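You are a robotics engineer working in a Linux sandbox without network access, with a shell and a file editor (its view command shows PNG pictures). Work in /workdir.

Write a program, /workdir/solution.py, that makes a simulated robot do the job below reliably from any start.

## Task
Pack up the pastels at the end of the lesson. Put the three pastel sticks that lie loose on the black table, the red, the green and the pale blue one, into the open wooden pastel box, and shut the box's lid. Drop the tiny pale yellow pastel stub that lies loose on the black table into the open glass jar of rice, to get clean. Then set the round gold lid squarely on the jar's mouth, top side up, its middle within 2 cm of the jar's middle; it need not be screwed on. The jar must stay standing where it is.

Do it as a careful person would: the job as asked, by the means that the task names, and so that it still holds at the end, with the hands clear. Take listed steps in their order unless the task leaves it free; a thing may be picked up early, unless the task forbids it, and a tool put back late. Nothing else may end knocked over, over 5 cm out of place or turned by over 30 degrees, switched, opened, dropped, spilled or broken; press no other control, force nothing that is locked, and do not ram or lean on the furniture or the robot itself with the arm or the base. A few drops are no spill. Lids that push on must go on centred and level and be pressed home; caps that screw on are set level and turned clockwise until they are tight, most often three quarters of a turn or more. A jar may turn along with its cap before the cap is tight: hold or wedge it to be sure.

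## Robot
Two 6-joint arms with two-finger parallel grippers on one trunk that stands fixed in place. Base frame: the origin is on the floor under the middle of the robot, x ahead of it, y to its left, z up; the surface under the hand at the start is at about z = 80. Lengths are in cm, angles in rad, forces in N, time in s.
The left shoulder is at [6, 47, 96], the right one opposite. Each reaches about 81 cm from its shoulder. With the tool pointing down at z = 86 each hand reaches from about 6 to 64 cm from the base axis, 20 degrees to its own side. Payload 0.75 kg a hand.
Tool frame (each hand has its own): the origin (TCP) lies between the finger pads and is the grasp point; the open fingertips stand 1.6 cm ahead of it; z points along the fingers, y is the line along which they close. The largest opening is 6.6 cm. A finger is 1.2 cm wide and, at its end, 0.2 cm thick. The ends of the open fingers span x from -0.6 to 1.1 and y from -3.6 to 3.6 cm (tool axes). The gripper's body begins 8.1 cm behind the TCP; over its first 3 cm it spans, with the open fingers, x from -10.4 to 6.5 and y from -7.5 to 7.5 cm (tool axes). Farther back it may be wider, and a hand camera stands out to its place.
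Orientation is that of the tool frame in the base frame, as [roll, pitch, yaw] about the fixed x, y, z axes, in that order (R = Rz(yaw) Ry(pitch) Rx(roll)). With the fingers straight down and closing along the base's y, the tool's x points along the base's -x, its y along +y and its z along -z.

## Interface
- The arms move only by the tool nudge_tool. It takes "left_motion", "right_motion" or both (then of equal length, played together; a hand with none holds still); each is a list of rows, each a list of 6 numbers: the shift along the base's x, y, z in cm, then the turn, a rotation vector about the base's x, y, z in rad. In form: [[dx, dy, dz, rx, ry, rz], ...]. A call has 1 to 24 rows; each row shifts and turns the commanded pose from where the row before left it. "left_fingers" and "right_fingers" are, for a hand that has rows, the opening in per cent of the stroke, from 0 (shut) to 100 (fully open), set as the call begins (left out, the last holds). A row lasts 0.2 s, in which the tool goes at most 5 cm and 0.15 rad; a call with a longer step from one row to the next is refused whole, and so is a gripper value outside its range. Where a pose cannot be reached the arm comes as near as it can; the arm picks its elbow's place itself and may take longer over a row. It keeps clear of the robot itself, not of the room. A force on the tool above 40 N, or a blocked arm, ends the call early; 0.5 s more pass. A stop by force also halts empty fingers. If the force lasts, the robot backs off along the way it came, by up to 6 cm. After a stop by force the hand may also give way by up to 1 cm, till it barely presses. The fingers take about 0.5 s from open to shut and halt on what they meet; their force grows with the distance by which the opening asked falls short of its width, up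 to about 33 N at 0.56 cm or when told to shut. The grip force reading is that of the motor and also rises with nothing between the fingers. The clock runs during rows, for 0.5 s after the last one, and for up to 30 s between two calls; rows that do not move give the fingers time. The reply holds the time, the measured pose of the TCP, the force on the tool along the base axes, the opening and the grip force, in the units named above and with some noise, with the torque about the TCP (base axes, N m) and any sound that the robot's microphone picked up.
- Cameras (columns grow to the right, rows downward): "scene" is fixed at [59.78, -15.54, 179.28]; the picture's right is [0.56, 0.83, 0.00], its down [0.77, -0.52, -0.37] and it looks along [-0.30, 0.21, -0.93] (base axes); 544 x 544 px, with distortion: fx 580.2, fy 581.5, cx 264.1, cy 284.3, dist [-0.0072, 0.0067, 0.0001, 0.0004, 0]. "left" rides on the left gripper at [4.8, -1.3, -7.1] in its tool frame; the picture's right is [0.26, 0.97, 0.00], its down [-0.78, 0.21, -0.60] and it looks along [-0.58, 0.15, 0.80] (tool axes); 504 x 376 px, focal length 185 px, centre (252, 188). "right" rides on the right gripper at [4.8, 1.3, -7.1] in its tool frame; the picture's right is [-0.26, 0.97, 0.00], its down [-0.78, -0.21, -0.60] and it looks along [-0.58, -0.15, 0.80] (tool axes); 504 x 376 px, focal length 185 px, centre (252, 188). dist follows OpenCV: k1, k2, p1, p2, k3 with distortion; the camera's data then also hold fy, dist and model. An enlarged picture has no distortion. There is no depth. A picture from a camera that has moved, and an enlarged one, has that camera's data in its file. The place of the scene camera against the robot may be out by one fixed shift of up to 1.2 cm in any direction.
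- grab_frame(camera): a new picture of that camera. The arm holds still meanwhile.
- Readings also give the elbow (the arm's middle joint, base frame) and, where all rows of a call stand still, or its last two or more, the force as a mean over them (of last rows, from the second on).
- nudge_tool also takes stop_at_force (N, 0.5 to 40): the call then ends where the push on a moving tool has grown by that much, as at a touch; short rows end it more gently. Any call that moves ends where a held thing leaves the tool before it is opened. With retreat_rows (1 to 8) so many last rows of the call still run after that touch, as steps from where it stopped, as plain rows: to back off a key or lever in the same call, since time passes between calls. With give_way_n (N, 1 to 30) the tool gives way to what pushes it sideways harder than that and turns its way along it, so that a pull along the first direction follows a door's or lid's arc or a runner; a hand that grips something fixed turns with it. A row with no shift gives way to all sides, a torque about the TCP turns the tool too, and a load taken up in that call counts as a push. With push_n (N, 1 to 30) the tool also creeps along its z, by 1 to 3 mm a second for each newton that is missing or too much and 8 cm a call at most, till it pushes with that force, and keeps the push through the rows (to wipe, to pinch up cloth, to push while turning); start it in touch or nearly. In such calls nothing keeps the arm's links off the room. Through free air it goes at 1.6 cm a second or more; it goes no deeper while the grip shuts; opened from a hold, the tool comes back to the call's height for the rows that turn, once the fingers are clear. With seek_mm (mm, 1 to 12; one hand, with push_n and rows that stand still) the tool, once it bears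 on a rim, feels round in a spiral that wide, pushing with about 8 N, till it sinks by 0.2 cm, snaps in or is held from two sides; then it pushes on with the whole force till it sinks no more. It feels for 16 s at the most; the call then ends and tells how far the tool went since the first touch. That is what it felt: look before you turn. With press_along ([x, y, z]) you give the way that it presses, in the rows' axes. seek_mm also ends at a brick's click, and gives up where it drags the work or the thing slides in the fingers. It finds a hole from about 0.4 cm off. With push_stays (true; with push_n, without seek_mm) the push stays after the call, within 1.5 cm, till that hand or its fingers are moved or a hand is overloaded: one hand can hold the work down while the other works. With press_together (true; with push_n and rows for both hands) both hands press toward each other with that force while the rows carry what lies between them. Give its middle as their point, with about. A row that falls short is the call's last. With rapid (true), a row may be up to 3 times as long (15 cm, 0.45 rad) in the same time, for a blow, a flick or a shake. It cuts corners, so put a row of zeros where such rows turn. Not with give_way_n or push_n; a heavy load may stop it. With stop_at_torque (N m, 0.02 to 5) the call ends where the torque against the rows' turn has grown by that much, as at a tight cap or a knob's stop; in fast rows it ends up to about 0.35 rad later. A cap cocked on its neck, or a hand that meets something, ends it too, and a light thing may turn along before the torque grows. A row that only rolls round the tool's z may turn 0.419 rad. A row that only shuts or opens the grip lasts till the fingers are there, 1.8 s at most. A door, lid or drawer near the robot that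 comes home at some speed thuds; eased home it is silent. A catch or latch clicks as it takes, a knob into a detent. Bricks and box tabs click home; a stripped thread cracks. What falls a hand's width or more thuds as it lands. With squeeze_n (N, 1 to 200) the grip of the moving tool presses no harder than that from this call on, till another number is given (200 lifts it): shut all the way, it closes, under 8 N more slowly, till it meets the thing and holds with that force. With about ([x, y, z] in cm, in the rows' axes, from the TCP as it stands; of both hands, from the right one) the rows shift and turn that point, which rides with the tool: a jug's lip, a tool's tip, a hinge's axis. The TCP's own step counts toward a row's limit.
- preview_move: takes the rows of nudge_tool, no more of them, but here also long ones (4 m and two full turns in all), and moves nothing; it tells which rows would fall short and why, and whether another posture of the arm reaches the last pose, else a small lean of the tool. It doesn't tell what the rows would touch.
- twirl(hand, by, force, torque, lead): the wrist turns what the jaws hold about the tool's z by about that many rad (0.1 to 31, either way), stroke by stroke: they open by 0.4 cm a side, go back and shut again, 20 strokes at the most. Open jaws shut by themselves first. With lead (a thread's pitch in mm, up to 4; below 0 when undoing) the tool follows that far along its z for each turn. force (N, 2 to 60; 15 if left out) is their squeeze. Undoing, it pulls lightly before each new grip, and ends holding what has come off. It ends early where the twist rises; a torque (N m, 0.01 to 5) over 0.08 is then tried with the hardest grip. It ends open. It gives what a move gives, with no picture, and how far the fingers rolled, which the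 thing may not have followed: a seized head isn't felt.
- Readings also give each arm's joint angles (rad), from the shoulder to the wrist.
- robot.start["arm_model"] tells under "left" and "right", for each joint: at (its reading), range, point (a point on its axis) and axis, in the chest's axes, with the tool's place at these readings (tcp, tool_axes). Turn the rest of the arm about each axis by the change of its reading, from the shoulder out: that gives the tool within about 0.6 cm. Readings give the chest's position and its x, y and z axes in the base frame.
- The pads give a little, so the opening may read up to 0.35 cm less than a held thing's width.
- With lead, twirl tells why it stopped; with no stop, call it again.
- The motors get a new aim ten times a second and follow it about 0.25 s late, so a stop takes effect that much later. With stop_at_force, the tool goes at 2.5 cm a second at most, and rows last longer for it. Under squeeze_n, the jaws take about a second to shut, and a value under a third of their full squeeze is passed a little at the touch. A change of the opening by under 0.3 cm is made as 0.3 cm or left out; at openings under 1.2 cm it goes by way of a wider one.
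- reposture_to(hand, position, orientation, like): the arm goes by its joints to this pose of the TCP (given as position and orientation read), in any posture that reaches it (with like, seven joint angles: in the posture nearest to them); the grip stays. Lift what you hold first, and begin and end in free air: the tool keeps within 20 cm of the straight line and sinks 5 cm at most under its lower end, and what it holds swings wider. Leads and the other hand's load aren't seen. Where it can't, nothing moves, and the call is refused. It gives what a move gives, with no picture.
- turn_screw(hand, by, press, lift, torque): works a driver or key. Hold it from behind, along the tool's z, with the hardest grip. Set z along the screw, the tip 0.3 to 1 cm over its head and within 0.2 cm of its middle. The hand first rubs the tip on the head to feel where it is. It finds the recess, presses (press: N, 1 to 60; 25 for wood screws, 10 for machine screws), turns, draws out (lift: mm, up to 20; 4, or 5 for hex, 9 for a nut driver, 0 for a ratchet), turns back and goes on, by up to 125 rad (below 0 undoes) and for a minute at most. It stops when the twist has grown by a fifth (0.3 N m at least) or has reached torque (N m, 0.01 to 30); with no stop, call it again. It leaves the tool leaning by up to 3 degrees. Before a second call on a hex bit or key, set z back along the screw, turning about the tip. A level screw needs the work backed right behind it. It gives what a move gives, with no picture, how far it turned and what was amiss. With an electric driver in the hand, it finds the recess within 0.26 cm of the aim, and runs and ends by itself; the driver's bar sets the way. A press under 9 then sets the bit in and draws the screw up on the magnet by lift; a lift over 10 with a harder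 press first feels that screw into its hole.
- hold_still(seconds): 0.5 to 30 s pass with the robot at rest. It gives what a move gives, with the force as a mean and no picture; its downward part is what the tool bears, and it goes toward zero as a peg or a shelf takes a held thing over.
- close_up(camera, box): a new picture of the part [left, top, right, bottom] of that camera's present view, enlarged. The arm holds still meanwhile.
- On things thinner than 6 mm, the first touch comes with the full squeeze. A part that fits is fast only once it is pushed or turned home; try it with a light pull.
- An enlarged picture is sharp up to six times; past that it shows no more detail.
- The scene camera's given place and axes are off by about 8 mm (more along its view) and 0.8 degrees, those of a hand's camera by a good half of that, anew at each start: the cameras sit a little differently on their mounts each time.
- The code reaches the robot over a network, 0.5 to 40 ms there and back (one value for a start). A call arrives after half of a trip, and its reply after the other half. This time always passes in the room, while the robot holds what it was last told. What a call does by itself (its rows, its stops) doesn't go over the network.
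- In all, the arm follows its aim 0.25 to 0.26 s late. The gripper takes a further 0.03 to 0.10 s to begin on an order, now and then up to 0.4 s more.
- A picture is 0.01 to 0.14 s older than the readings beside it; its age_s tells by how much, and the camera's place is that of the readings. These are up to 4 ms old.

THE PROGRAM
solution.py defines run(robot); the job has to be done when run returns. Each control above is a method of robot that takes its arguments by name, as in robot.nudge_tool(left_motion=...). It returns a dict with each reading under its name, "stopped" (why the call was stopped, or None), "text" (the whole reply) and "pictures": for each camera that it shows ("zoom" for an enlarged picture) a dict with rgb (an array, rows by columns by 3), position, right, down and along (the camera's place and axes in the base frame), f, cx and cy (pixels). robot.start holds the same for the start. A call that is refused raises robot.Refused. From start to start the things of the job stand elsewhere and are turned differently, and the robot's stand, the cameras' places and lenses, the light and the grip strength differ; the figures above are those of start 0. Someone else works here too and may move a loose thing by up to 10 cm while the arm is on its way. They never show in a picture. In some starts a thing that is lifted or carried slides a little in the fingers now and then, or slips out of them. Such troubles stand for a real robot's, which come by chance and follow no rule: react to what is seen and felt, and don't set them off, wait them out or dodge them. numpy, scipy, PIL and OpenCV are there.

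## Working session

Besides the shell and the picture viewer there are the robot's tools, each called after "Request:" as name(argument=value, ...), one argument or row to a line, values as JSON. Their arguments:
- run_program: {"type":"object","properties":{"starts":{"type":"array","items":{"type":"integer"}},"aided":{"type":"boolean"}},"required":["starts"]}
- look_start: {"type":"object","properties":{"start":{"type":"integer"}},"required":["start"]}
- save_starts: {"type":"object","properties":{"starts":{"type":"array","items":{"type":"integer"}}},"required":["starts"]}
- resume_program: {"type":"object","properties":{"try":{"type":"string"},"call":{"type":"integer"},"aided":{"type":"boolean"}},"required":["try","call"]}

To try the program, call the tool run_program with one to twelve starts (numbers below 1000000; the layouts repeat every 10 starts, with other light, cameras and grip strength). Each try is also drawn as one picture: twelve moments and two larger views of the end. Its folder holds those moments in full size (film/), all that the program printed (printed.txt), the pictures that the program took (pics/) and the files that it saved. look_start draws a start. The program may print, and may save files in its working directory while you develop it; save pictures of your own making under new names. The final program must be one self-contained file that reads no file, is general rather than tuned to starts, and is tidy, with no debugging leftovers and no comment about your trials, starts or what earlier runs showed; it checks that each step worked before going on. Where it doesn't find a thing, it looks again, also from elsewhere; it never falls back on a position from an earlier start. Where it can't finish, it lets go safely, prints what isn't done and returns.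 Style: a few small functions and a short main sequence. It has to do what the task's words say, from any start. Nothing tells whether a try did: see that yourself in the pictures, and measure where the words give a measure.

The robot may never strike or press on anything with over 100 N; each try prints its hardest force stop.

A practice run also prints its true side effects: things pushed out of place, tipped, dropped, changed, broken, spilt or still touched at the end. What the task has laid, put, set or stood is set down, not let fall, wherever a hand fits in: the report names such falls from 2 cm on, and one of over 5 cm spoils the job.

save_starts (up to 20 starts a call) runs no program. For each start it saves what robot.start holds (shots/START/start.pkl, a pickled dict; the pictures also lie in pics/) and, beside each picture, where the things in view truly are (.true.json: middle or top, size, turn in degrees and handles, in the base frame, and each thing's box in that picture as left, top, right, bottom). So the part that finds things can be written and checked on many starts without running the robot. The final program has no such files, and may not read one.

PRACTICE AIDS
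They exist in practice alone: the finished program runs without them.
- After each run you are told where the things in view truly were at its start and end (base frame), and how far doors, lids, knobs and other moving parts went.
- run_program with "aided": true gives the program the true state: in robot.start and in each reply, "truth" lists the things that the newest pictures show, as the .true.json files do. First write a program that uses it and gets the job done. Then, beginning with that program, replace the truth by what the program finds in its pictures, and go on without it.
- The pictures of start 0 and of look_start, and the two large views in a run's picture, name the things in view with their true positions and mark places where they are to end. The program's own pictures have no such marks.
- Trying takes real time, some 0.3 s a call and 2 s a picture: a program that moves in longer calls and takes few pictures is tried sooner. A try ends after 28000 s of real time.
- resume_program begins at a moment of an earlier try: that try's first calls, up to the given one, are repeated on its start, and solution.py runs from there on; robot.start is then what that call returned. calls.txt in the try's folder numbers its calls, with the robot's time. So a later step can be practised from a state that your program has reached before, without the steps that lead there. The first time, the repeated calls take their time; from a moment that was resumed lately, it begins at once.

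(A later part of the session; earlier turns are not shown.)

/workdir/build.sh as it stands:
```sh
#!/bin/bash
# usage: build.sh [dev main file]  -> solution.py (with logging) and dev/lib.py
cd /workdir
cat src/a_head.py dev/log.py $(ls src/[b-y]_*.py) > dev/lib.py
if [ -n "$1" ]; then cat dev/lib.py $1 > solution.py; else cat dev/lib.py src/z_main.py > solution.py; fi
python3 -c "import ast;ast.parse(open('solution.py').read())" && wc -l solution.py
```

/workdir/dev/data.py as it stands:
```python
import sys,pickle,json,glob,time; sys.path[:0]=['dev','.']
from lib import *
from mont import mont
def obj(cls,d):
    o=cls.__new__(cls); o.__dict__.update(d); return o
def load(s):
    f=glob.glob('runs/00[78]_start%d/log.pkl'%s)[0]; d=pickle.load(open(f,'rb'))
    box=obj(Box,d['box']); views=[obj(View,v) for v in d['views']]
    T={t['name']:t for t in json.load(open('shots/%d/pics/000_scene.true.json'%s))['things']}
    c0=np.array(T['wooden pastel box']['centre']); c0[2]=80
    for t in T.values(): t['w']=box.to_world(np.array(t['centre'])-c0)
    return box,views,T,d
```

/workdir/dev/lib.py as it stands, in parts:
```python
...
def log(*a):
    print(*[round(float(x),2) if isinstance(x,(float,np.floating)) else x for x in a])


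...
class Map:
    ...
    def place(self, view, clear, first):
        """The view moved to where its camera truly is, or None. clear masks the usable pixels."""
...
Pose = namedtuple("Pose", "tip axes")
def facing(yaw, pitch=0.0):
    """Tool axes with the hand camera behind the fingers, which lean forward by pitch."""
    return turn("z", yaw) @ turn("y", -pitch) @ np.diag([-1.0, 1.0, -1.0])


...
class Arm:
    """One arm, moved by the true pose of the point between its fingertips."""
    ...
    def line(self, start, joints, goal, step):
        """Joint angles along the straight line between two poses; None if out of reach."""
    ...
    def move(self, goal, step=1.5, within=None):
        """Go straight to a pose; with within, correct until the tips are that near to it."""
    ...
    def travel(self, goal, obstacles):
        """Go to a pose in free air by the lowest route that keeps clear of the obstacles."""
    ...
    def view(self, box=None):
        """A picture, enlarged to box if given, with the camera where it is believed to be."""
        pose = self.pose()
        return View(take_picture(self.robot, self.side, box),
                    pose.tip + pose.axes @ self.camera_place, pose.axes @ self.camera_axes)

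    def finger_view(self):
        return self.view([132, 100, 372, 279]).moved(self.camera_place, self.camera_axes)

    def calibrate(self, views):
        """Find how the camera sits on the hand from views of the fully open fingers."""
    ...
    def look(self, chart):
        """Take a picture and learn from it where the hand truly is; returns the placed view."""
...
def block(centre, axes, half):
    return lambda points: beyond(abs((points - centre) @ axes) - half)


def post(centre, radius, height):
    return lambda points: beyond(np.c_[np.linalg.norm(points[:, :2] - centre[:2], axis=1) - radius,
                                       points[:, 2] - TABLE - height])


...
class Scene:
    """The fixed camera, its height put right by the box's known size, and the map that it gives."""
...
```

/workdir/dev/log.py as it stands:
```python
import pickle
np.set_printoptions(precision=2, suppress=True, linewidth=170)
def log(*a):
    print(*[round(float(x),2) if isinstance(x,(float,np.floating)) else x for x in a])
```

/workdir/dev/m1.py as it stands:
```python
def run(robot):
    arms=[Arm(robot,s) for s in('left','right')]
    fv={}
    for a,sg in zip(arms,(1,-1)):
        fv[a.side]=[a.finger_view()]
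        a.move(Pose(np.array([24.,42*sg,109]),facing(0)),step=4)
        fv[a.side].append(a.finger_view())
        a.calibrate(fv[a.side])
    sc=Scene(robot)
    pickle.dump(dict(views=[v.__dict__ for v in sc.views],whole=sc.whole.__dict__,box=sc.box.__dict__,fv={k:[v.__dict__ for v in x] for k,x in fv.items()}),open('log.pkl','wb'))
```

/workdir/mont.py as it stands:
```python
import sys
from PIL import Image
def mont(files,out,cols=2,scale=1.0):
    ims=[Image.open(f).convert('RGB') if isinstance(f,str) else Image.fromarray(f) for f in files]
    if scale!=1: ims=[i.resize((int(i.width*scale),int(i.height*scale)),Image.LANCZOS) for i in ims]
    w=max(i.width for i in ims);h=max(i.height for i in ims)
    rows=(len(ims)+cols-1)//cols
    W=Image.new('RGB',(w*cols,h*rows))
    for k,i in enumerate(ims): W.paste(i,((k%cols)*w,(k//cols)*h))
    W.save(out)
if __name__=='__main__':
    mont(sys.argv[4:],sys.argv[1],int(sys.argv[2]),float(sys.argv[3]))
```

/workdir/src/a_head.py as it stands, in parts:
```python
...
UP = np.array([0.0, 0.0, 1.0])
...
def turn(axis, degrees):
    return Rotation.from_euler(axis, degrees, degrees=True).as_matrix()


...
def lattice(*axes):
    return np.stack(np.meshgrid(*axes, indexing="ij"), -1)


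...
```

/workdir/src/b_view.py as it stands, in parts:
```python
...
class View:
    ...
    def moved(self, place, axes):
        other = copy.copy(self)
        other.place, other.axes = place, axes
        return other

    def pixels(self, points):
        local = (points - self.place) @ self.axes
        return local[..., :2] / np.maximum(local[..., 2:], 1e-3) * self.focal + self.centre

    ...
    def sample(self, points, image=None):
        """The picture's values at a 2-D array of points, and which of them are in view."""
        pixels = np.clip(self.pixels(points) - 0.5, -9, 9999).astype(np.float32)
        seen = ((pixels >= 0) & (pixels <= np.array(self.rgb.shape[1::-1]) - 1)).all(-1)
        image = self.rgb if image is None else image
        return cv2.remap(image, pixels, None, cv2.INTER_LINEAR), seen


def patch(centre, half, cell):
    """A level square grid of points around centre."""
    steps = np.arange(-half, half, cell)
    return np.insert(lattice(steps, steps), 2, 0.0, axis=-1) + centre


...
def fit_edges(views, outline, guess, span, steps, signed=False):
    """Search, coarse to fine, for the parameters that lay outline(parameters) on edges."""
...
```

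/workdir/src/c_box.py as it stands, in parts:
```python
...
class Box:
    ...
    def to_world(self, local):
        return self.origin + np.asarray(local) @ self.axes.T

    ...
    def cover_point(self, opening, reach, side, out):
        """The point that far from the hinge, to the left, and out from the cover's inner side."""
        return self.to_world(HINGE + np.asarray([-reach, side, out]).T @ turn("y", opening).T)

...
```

View /workdir/pics/a.png

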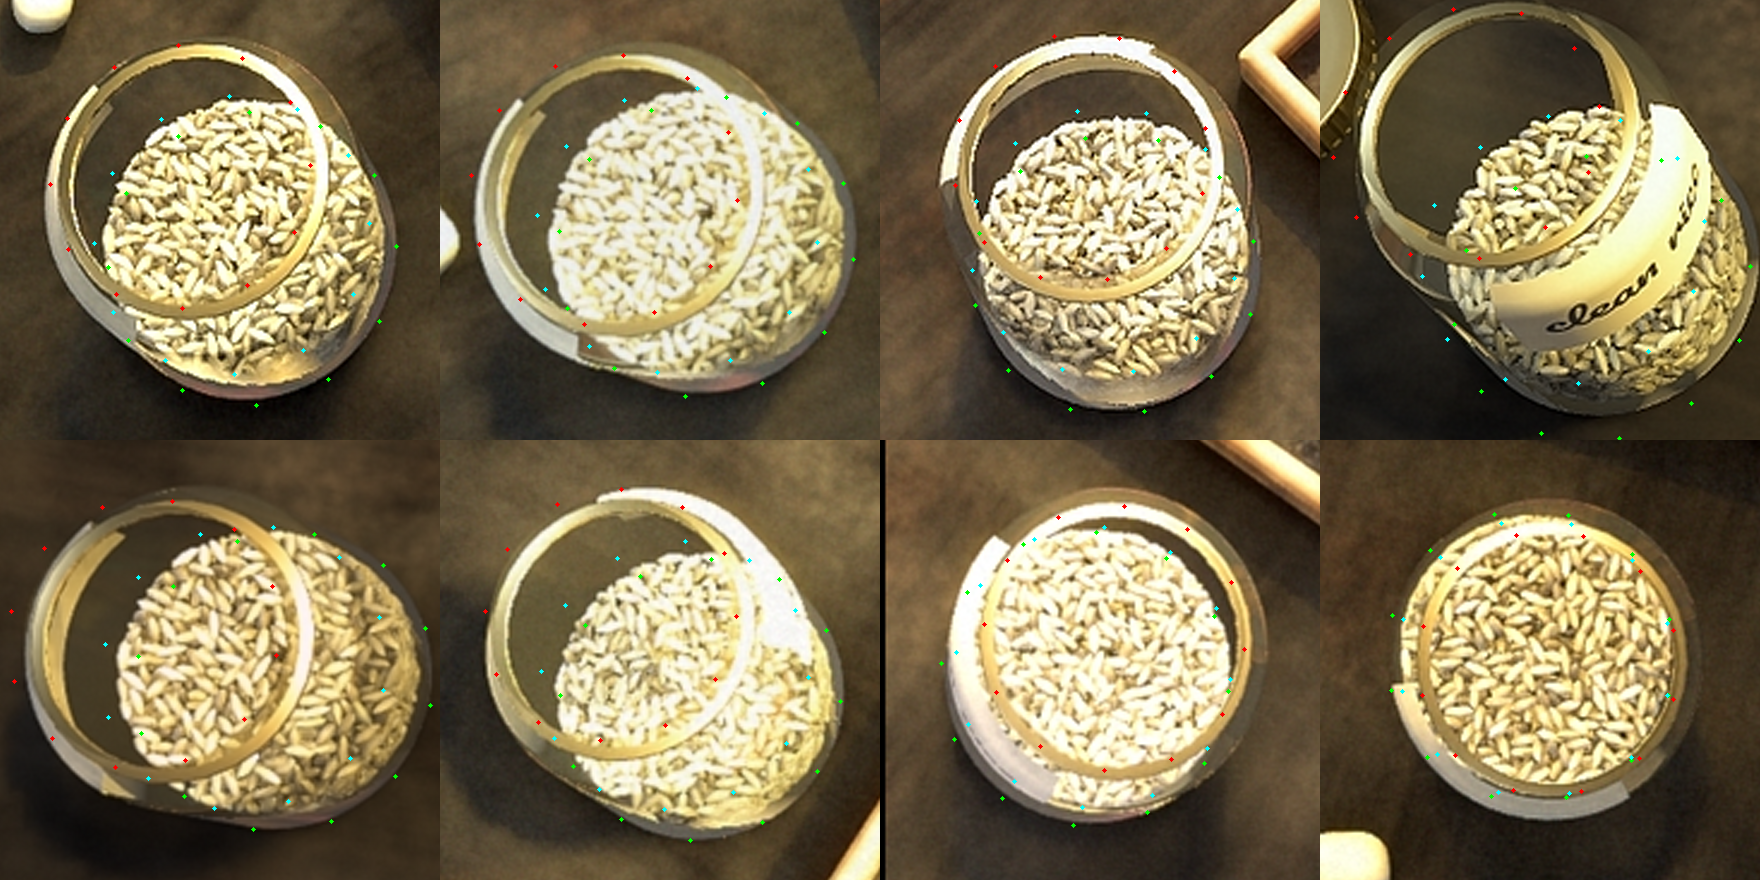

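```bash
cd /workdir && cat >> src/g_find.py <<'E'
def circles(centres, radii):
    """Level circles, counter-clockwise, for each centre and each radius."""
    angles = np.linspace(0, 2 * np.pi, 48)
    unit = np.c_[np.cos(angles), np.sin(angles), 0 * angles]
    return centres[:, None, None] + np.asarray(radii)[..., None, None] * unit


E
./build.sh dev/m1.py; python3 - <<'E'
import sys; sys.path.insert(0,'dev')
from data import *
Z=pickle.load(open('dev/zbox.pkl','rb')); A=[];B=[]
for s in range(13):
    box,views,T,d=load(s); v0,tb=Z[s]; tb=obj(Box,tb); c0=np.array(T['wooden pastel box']['centre']); c0[2]=80
    c=tb.to_world(np.array(T['rice jar']['centre'])-c0); l=tb.to_world(np.array(T['jar lid']['centre'])-c0)
    views=[v.moved(v0['place'],v.axes) for v in views]
    v=min(views,key=lambda v:abs(v.pixels(c)-272).max())
    p,su=fit_edges([v],lambda t:circles(np.c_[t[:,:2],0*t[:,0]+92.8],t[:,2:]),[c[0],c[1],2.55,2.87],[1,1,.1,.1],9)
    sl=(c-v.place)[:2]/(v.place[2]-92.8)
    v=min(views,key=lambda v:abs(v.pixels(l)-272).max())
    q,sq=fit_edges([v],lambda t:circles(np.c_[t[:,:2],0*t[:,0]+81.5],t[:,2:]),[l[0],l[1],3.0],[1,1,.15],11,True)
    print(s,'slope',sl,'jar err',p[:2]-c[:2],p[2:],round(su,2),'lid',q[:2]-l[:2],q[2:],round(sq,2)); A+=list(sl);B+=list(p[:2]-c[:2])
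print(np.polyfit(A,B,1))
E
```

```text
671 solution.py
0 slope [-0.22 -0.03] jar err [0.49 0.13] [2.69 2.78] 0.6 lid [ 0.09 -0.09] [3.02] 0.91
1 slope [-0.18 -0.13] jar err [0.31 0.23] [2.7  2.94] 0.59 lid [0.08 0.02] [3.02] 0.9
2 slope [-0.15 -0.08] jar err [0.23 0.25] [2.68 2.79] 0.62 lid [-0.02 -0.02] [3.01] 0.91
3 slope [-0.22  0.11] jar err [ 0.5  -0.23] [2.7  2.73] 0.64 lid [0.02 0.02] [2.98] 0.92
4 slope [-0.22 -0.38] jar err [0.34 0.53] [2.65 2.96] 0.7 lid [0.05 0.04] [3.] 0.92
5 slope [-0.16 -0.04] jar err [0.07 0.05] [2.7  2.96] 0.66 lid [ 0.   -0.07] [3.] 0.91
6 slope [-0.05 -0.28] jar err [0.03 0.25] [2.68 2.85] 0.54 lid [ 0.1  -0.02] [3.04] 0.91
7 slope [-0.05 -0.25] jar err [0.21 0.28] [2.7  2.78] 0.55 lid [0.07 0.  ] [3.] 0.91
8 slope [0.  0.1] jar err [ 0.13 -0.1 ] [2.7  2.87] 0.56 lid [ 0.1  -0.07] [3.03] 0.91
9 slope [-0.02  0.02] jar err [ 0.51 -0.51] [2.7  2.97] 0.49 lid [-0.05 -0.07] [3.01] 0.92
10 slope [-0.08 -0.04] jar err [0.3  0.11] [2.7  2.72] 0.61 lid [ 0.09 -0.09] [3.03] 0.9
11 slope [ 0.04 -0.  ] jar err [ 0.05 -0.03] [2.7  2.94] 0.58 lid [ 0.05 -0.03] [3.02] 0.91
12 slope [-0.09 -0.04] jar err [ 0.18 -0.39] [2.7  2.79] 0.57 lid [0.02 0.04] [2.98] 0.92
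[-1.46  0.01]
```

```bash
cd /workdir && python3 - <<'E'
import sys; sys.path.insert(0,'dev')
from data import *
Z=pickle.load(open('dev/zbox.pkl','rb')); A=[];B=[]; ims=[]
for s in range(13):
    box,views,T,d=load(s); v0,tb=Z[s]; tb=obj(Box,tb); c0=np.array(T['wooden pastel box']['centre']); c0[2]=80
    c=tb.to_world(np.array(T['rice jar']['centre'])-c0)
    views=[v.moved(v0['place'],v.axes) for v in views]
    v=min(views,key=lambda v:abs(v.pixels(c)-272).max())
    sl=(c-v.place)[:2]/(v.place[2]-92.8)
    p,su=fit_edges([v],lambda t:circles(np.c_[t[:,:2],0*t[:,0]+92.8],t[:,2:]*[1,.9]),[*(c[:2]-1.3*sl),3.0],[.6,.6,.15],13)
    print(s,'slope',sl,'jar err',p[:2]-c[:2],p[2:],round(su,2)); A+=list(sl);B+=list(p[:2]-c[:2])
    if s in (1,4,6,9,11,12):
        g=patch(np.r_[p[:2],92.8],5,.025); im=np.uint8(v.sample(g)[0]).copy()
        for r in (p[2],p[2]*.9):
            for a in np.linspace(0,6.28,13): cv2.circle(im,(int(200+r*40*np.cos(a)),int(200+r*40*np.sin(a))),2,(255,0,0),-1)
        ims.append(im)
print(np.polyfit(A,B,1)); mont(ims,'pics/a.png',3,1.2)
print(T['rice jar'],T['jar lid'])
E
ls runs/004_start0/pics | head -70 | tr '\n' ' '
```

```text
0 slope [-0.22 -0.03] jar err [0.36 0.08] [3.] 0.68
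1 slope [-0.18 -0.13] jar err [0.28 0.22] [2.96] 0.57
2 slope [-0.15 -0.08] jar err [0.19 0.18] [2.98] 0.66
3 slope [-0.22  0.11] jar err [ 0.3  -0.08] [2.97] 0.65
4 slope [-0.22 -0.38] jar err [0.35 0.53] [2.96] 0.71
5 slope [-0.16 -0.04] jar err [0.06 0.03] [2.98] 0.65
6 slope [-0.05 -0.28] jar err [0.02 0.45] [3.12] 0.55
7 slope [-0.05 -0.25] jar err [0.2  0.13] [2.96] 0.6
8 slope [0.  0.1] jar err [0.06 0.02] [3.17] 0.59
9 slope [-0.02  0.02] jar err [ 0.33 -0.45] [3.16] 0.54
10 slope [-0.08 -0.04] jar err [0.29 0.13] [3.02] 0.61
11 slope [ 0.04 -0.  ] jar err [-0.18 -0.02] [3.17] 0.57
12 slope [-0.09 -0.04] jar err [ 0.19 -0.31] [3.15] 0.52
[-1.34  0.  ]
{'name': 'rice jar', 'centre': [43.1, -7.7, 86.4], 'size': [7.2, 7.2, 12.8], 'yaw': -90.0, 'tilt': 0, 'foot_top_z': [80.0, 92.8], 'box': [181, 342, 226, 385], 'w': array([42.35, -4.93, 86.4 ])} {'name': 'jar lid', 'centre': [45.0, -21.0, 80.7], 'size': [6.1, 6.1, 1.5], 'yaw': -90.0, 'tilt': 0, 'foot_top_z': [80.0, 81.5], 'box': [132, 396, 167, 431], 'w': array([ 44.19, -18.24,  80.7 ])}
000_left.json 000_left.png 000_right.json 000_right.png 000_scene.json 000_scene.png 004_scene.json 004_scene.png 005_zoom.json 005_zoom.png 006_zoom.json 006_zoom.png 007_zoom.json 007_zoom.png 008_zoom.json 008_zoom.png 009_zoom.json 009_zoom.png 010_zoom.json 010_zoom.png 011_zoom.json 011_zoom.png 012_zoom.json 012_zoom.png 013_zoom.json 013_zoom.png 014_zoom.json 014_zoom.png 015_zoom.json 015_zoom.png 016_zoom.json 016_zoom.png 022_left.json 022_left.png 027_left.json 027_left.png 033_left.json 033_left.png 039_left.json 039_left.png 044_left.json 044_left.png 050_left.json 050_left.png 056_left.json 056_left.png 061_left.json 061_left.png 067_left.json 067_left.png 072_left.json 072_left.png 078_left.json 078_left.png 083_left.json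 083_left.png 084_zoom.json 084_zoom.png 086_left.json 086_left.png 087_zoom.json 087_zoom.png 089_left.json 089_left.png 090_zoom.json 090_zoom.png 093_left.json 093_left.png 094_zoom.json 094_zoom.png 
```

View /workdir/pics/a.png

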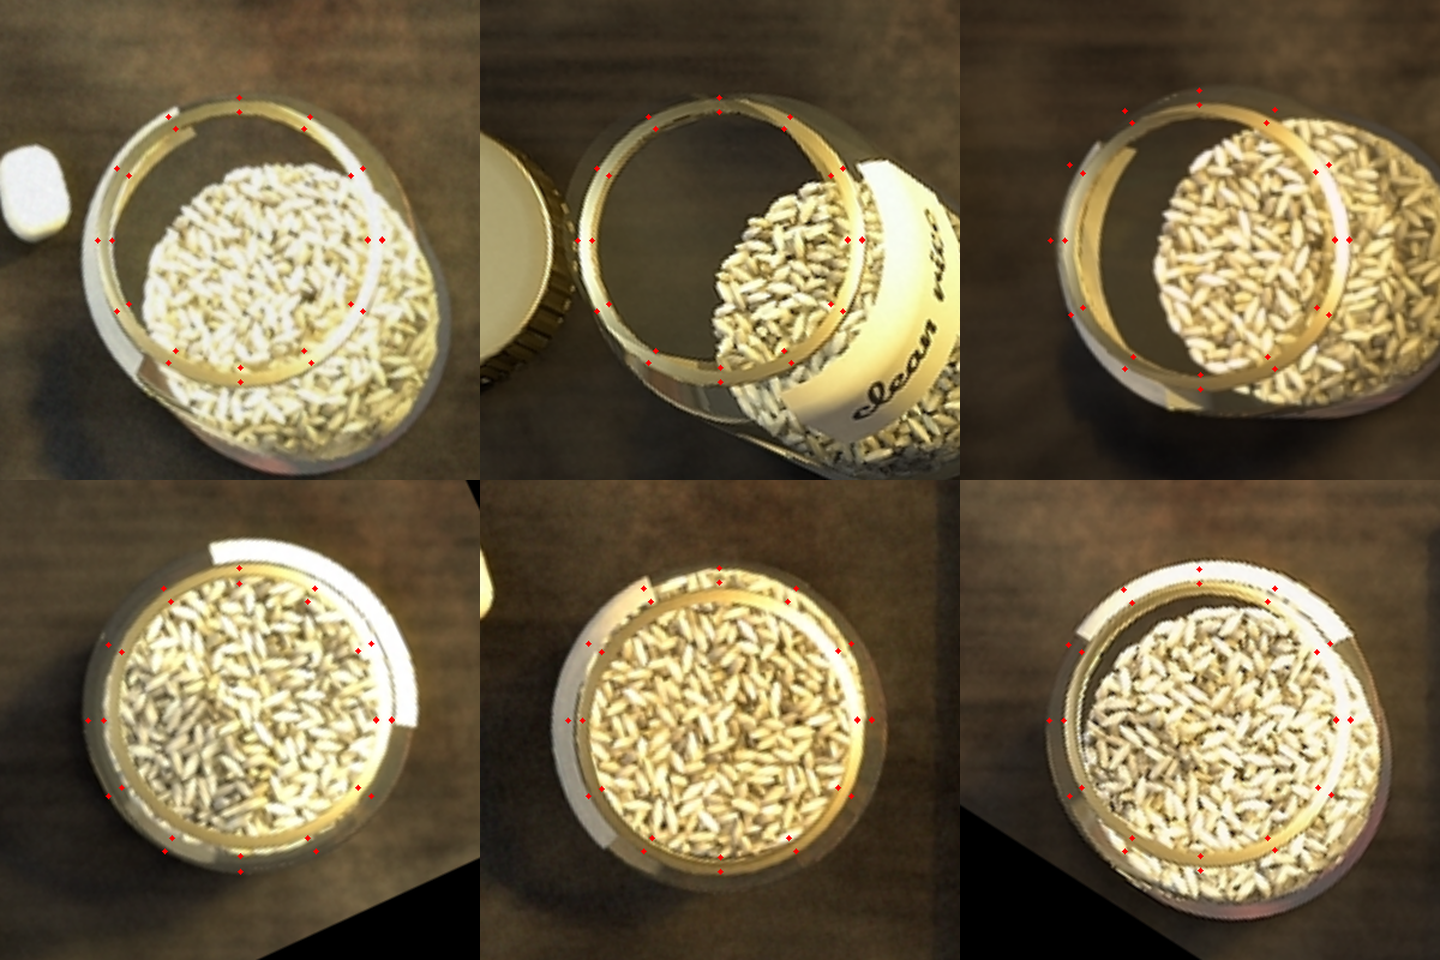

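```bash
cd /workdir && cat > dev/m2.py <<'E'
def run(robot):
    arms=[Arm(robot,s) for s in('left','right')]
    fv={}
    for a,sg in zip(arms,(1,-1)):
        fv[a.side]=[a.finger_view()]
        a.move(Pose(np.array([24.,42*sg,109]),facing(0)),step=4)
        fv[a.side].append(a.finger_view())
        a.calibrate(fv[a.side])
    sc=Scene(robot); box=sc.box
    jar=box.to_world([2.6,-21.3,0]); lid=box.to_world([0,-33,0])
    obs=[post(jar,3.6,12.8),block(box.to_world([0,0,1.1]),box.axes,[8.5,13.5,1.1]),block(box.cover_point(104,8.6,0,.8),box.axes@turn('y',104),[8.9,13.5,.8])]
    a=arms[1]; V=[]
    def shot(p,R,zoom=None):
        a.travel(Pose(p,R),obs); v=a.look(sc.chart); V.append(v.__dict__)
        if zoom is not None:
            c=v.pixels(zoom); h=min(180,6.5*v.focal[0]/np.linalg.norm(zoom-v.place)); c=np.clip(c,h,np.array([504,376])-h)
            V.append(a.view(np.int32(np.r_[c-h,c+h]).tolist()).__dict__)
    m=jar+[0,0,12]
    shot(lid+[-4,-4,13],facing(0),lid)
    shot(jar+[-10,-8,6],facing(35,15),m)
    shot(jar+[0,0,19],facing(0),m)
    shot(jar+[0,0,15],facing(0),m)
    shot(jar+[0,0,15],facing(60),m)
    shot(lid+[0,0,4],facing(60,15),lid)
    a.travel(Pose(np.array([24.,-42,109]),facing(0)),obs)
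    pickle.dump(dict(V=V,box=box.__dict__),open('log.pkl','wb'))
E
./build.sh dev/m2.py
```

```text
687 solution.py
```

Request:
run_program(
  starts=[0],
  aided=true,
)

```text
start 0: the program ran to its end; ended at 41 s after 45 calls; force stops 0; side effects: none; picture: runs/009_start0/film.png
truly, at the start (base frame, cm): scarlet pastel middle [36.9, 20.1, 80.6], turned 109.0 degrees; wooden pastel box middle [40.0, 2.0, 81.1], turned -90.0 degrees; leaf green pastel middle [41.2, 33.3, 80.6], turned 87.0 degrees; sky blue pastel middle [28.1, 11.0, 80.7], turned 174.0 degrees; pastel box lid middle [51.9, 2.0, 90.5], turned to 104.0 degrees (shut 0.0, open 104.0); butter pastel stub middle [34.0, -20.4, 80.7], turned -31.0 degrees; rice jar middle [42.6, -19.3, 86.4], turned -21.0 degrees; jar lid middle [40.0, -31.0, 80.7], turned -90.0 degrees; lemon pastel middle [35.7, 9.4, 81.5], turned 3.0 degrees; gold pastel middle [36.3, 5.5, 81.4], turned 2.0 degrees; white pastel middle [36.0, 12.9, 81.5], turned -1.0 degrees; ochre pastel middle [36.0, 2.1, 81.5], turned -1.0 degrees; rose pastel middle [35.8, -8.9, 81.4], turned 1.0 degrees; crimson pastel middle [36.0, -5.2, 81.4], turned 0.0 degrees; cobalt pastel middle [43.8, 9.2, 81.4], turned 2.0 degrees; turquoise pastel middle [44.1, 5.6, 81.4], turned -2.0 degrees
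truly, at the end (base frame, cm): scarlet pastel middle [36.9, 20.1, 80.6], turned 109.0 degrees; wooden pastel box middle [40.0, 2.0, 81.1], turned -90.0 degrees; leaf green pastel middle [41.2, 33.3, 80.6], turned 87.0 degrees; sky blue pastel middle [28.1, 11.0, 80.7], turned 174.0 degrees; pastel box lid middle [51.9, 2.0, 90.5], turned to 104.0 degrees (shut 0.0, open 104.0); butter pastel stub middle [34.0, -20.4, 80.7], turned -31.0 degrees; rice jar middle [42.6, -19.3, 86.4], turned -21.0 degrees; jar lid middle [40.0, -31.0, 80.7], turned -90.0 degrees; cream pastel middle [53.8, -47.4, 80.7], turned -52.0 degrees; white pastel middle [36.0, 12.9, 81.5], turned -1.0 degrees; graphite stick middle [52.1, -24.1, 80.3], turned 122.0 degrees
truly, parts that move: pastel box lid turns from 0 (shut) to 104 (open) degrees: 104 at the start, 104 to 104 on the way, 104 at the end
   move left [ 24.  42. 109.] err [-0.16 -0.01  0.79] [-0.89 -0.11 -0.09] [9.4, -2.7, 6.8]
calibrate left [ 0.09  0.14 -0.06] 0.66
   move right [ 24. -42. 109.] err [-0.05 -0.1   0.65] [ 0.84 -0.4   0.32] [10.4, 2.1, 7.5]
calibrate right [-0.07 -0.23  0.16] 0.57
box [38.57  2.74 80.  ] -0.47 cam [ 59.78 -15.54 180.43] 1.0 0.81
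  travel right [ 34.3  -34.26  93.  ] height 86.0 gap 8.75 rows 10
   move right [ 34.3  -34.26  93.  ] err [-0.46 -0.17 -0.4 ] [-0.44  0.8   0.09] [-9.7, -5.0, 0.2]
  look right [ 32.04 -33.23  92.58] shift [-1.8   1.19 -0.02] turn [ 1.38 -1.66 -2.98] area 411
  travel right [ 30.99 -26.58  86.  ] height 86.0 gap 5.73 rows 7
   move right [ 30.99 -26.58  86.  ] err [-0.05  0.09 -0.08] [ 0.05 -0.03  0.31] [11.0, 5.4, -6.6]
  look right [ 30.91 -26.35  86.14] shift [-1.84  1.33  0.2 ] turn [ 2.17 -1.29 -3.1 ] area 285
  travel right [ 40.99 -18.58  99.  ] height 92.0 gap 2.65 rows 18
   move right [ 40.99 -18.58  99.  ] err [ 0.08  0.29 -0.63] [-0.37  0.48  0.13] [9.6, 8.3, -0.2]
  look right [ 41.09 -18.38  98.22] shift [-1.83  1.24  0.05] turn [ 1.93 -1.52 -2.73] area 309
  travel right [ 40.99 -18.58  95.  ] height 86.0 gap 2.5 rows 4
   move right [ 40.99 -18.58  95.  ] err [-0.05 -0.02 -0.21] [ 0.21  0.16 -0.32] [18.3, 14.7, 2.5]
  look right [ 40.98 -18.56  94.79] shift [-1.79  1.28  0.05] turn [ 1.88 -1.49 -2.82] area 259
  travel right [ 40.99 -18.58  95.  ] height 86.0 gap 2.5 rows 10
   move right [ 40.99 -18.58  95.  ] err [-0.09 -0.23  0.09] [0.06 0.77 0.17] [0.0, -0.2, -2.0]
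  look right [ 40.88 -18.75  94.98] shift [-1.81  1.34 -0.05] turn [ 1.78 -1.38 -2.91] area 340
  travel right [ 38.3  -30.26  84.  ] height 94.0 gap 2.5 rows 15
   move right [ 38.3  -30.26  84.  ] err [-0.12  0.06 -0.15] [ 0.1  -0.05  0.07] [-6.0, -1.7, 3.3]
  look right [ 38.35 -30.64  84.06] shift [-1.64  0.9   0.16] turn [ 0.98 -1.51 -3.5 ] area 211
  travel right [ 24. -42. 109.] height 86.0 gap 4.75 rows 13
   move right [ 24. -42. 109.] err [ 0.16 -0.    0.43] [-0.13 -0.62 -0.2 ] [9.8, 3.8, 9.1]
```

```bash
cd /workdir && python3 - <<'E'
import sys; sys.path.insert(0,'dev')
from data import *
d=pickle.load(open('runs/009_start0/log.pkl','rb')); V=[obj(View,v) for v in d['V']]
print([v.rgb.shape for v in V])
mont([np.uint8(V[i].rgb) for i in (1,2,3,5,7,9,6,10,11)],'pics/a.png',3,1.15)
E
```

```text
[(376, 504, 3), (376, 504, 3), (376, 504, 3), (376, 504, 3), (376, 504, 3), (376, 504, 3), (376, 504, 3), (376, 504, 3), (376, 504, 3), (376, 504, 3), (376, 504, 3), (376, 504, 3)]
```

View /workdir/pics/a.png

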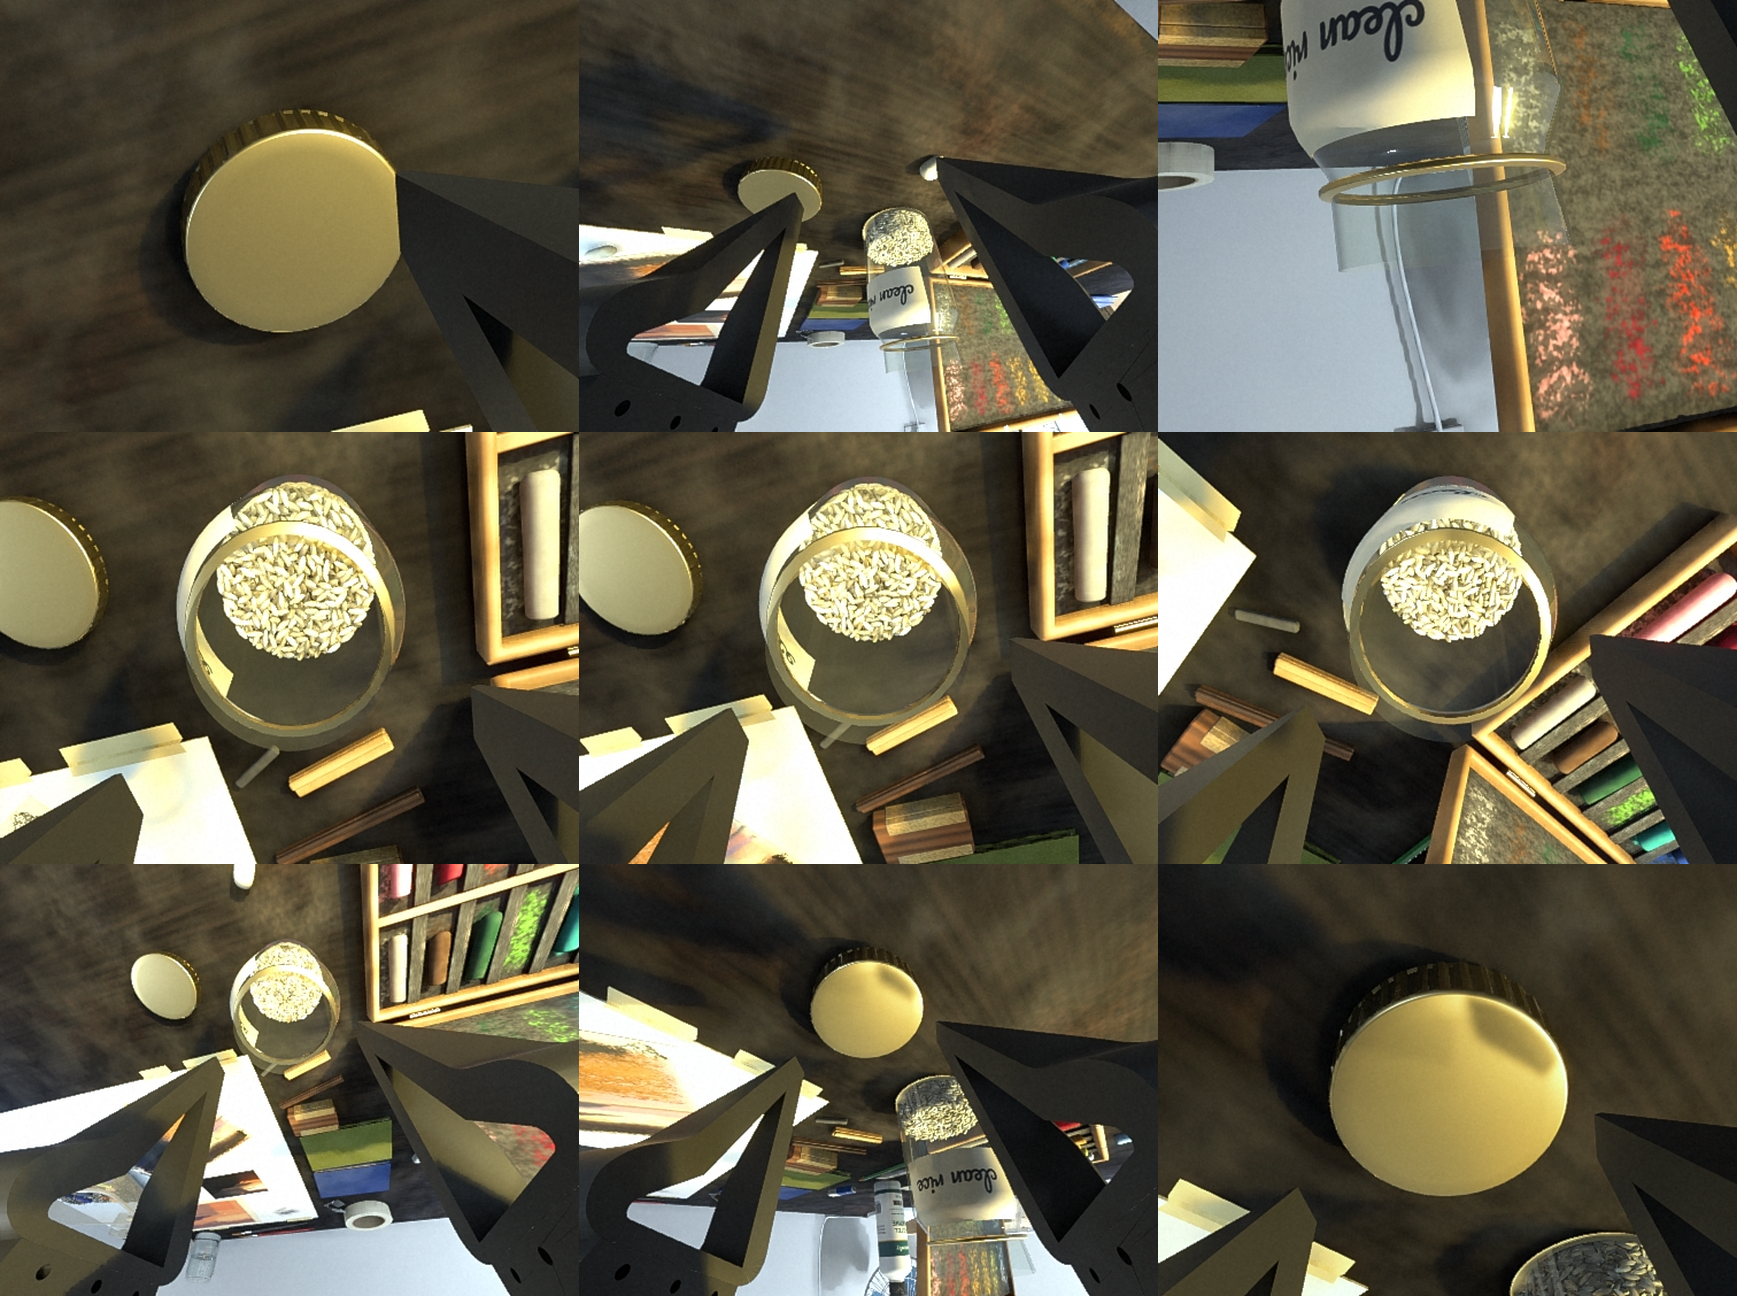

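```bash
cd /workdir && python3 - <<'E'
import sys; sys.path.insert(0,'dev')
from data import *
d=pickle.load(open('runs/009_start0/log.pkl','rb')); V=[obj(View,v) for v in d['V']]; box=obj(Box,d['box'])
jar=box.to_world([2.6,-21.3,0]); lid=box.to_world([0,-33,0]); print(jar,lid)
for r in (3.05,2.7):
    p,su=fit_edges([V[i] for i in (3,5,7,9)],lambda t:circles(t[:,:3],t[:,3:]),[*jar[:2],91.4,r],[.3,.3,.3,.12],7); print(p,su)
for i in (5,7,9):
    print(i,V[i].place,fit_edges([V[i]],lambda t:circles(t[:,:3],[[3.05,2.72]]),[*jar[:2],91.4],[.5,.5,.5],9))
    print(i,fit_edges([V[i]],lambda t:circles(np.c_[t,91.4+0*t[:,0]],[[3.05,2.72]]),[*jar[:2]],[1,1],21))
for i in (1,11):
    print(i,fit_edges([V[i]],lambda t:circles(np.c_[t[:,:2],81.5+0*t[:,0]],t[:,2:]),[*lid[:2],3],[1,1,.2],15,True))
# side view rectified on the plane through the jar's axis
v=V[3]; u=np.cross(UP,jar-v.place); u/=np.linalg.norm(u)
g=jar+lattice(np.arange(14.5,8.5,-.0125),np.arange(5,-5,-.0125))@np.array([UP,u])
im=np.uint8(v.sample(g)[0]).copy()
for z in (12.8,11.4): cv2.line(im,(0,int((14.5-z)*80)),(60,int((14.5-z)*80)),(255,0,0))
for x in (-3,-2.5,2.5,3): cv2.line(im,(int((5-x)*80),0),(int((5-x)*80),60),(255,0,0))
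mont([im],'pics/a.png',1,1); print(v.place)
E
```

```text
[ 40.99 -18.58  80.  ] [ 38.3  -30.26  80.  ]
[ 40.99 -18.64  91.29   3.06] 0.5804116544803476
[ 40.87 -18.63  91.38   2.7 ] 0.599223551562657
5 [ 36.53 -16.93 107.07] (array([ 40.88, -18.64,  91.49]), np.float64(0.6303600104030596))
5 (array([ 40.9 , -18.66]), np.float64(0.6198707674364861))
7 [ 36.43 -17.16 103.65] (array([ 40.93, -18.6 ,  91.39]), np.float64(0.5895146912434369))
7 (array([ 40.93, -18.6 ]), np.float64(0.5908611189779968))
9 [ 37.52 -22.03 103.88] (array([ 40.9 , -18.57,  91.24]), np.float64(0.6524331064444053))
9 (array([ 40.88, -18.56]), np.float64(0.6173333985914385))
1 (array([ 38.18, -30.38,   3.02]), np.float64(0.7861799088944695))
11 (array([ 38.36, -30.26,   3.07]), np.float64(0.8866005785042))
[ 24.65 -29.2   93.49]
```

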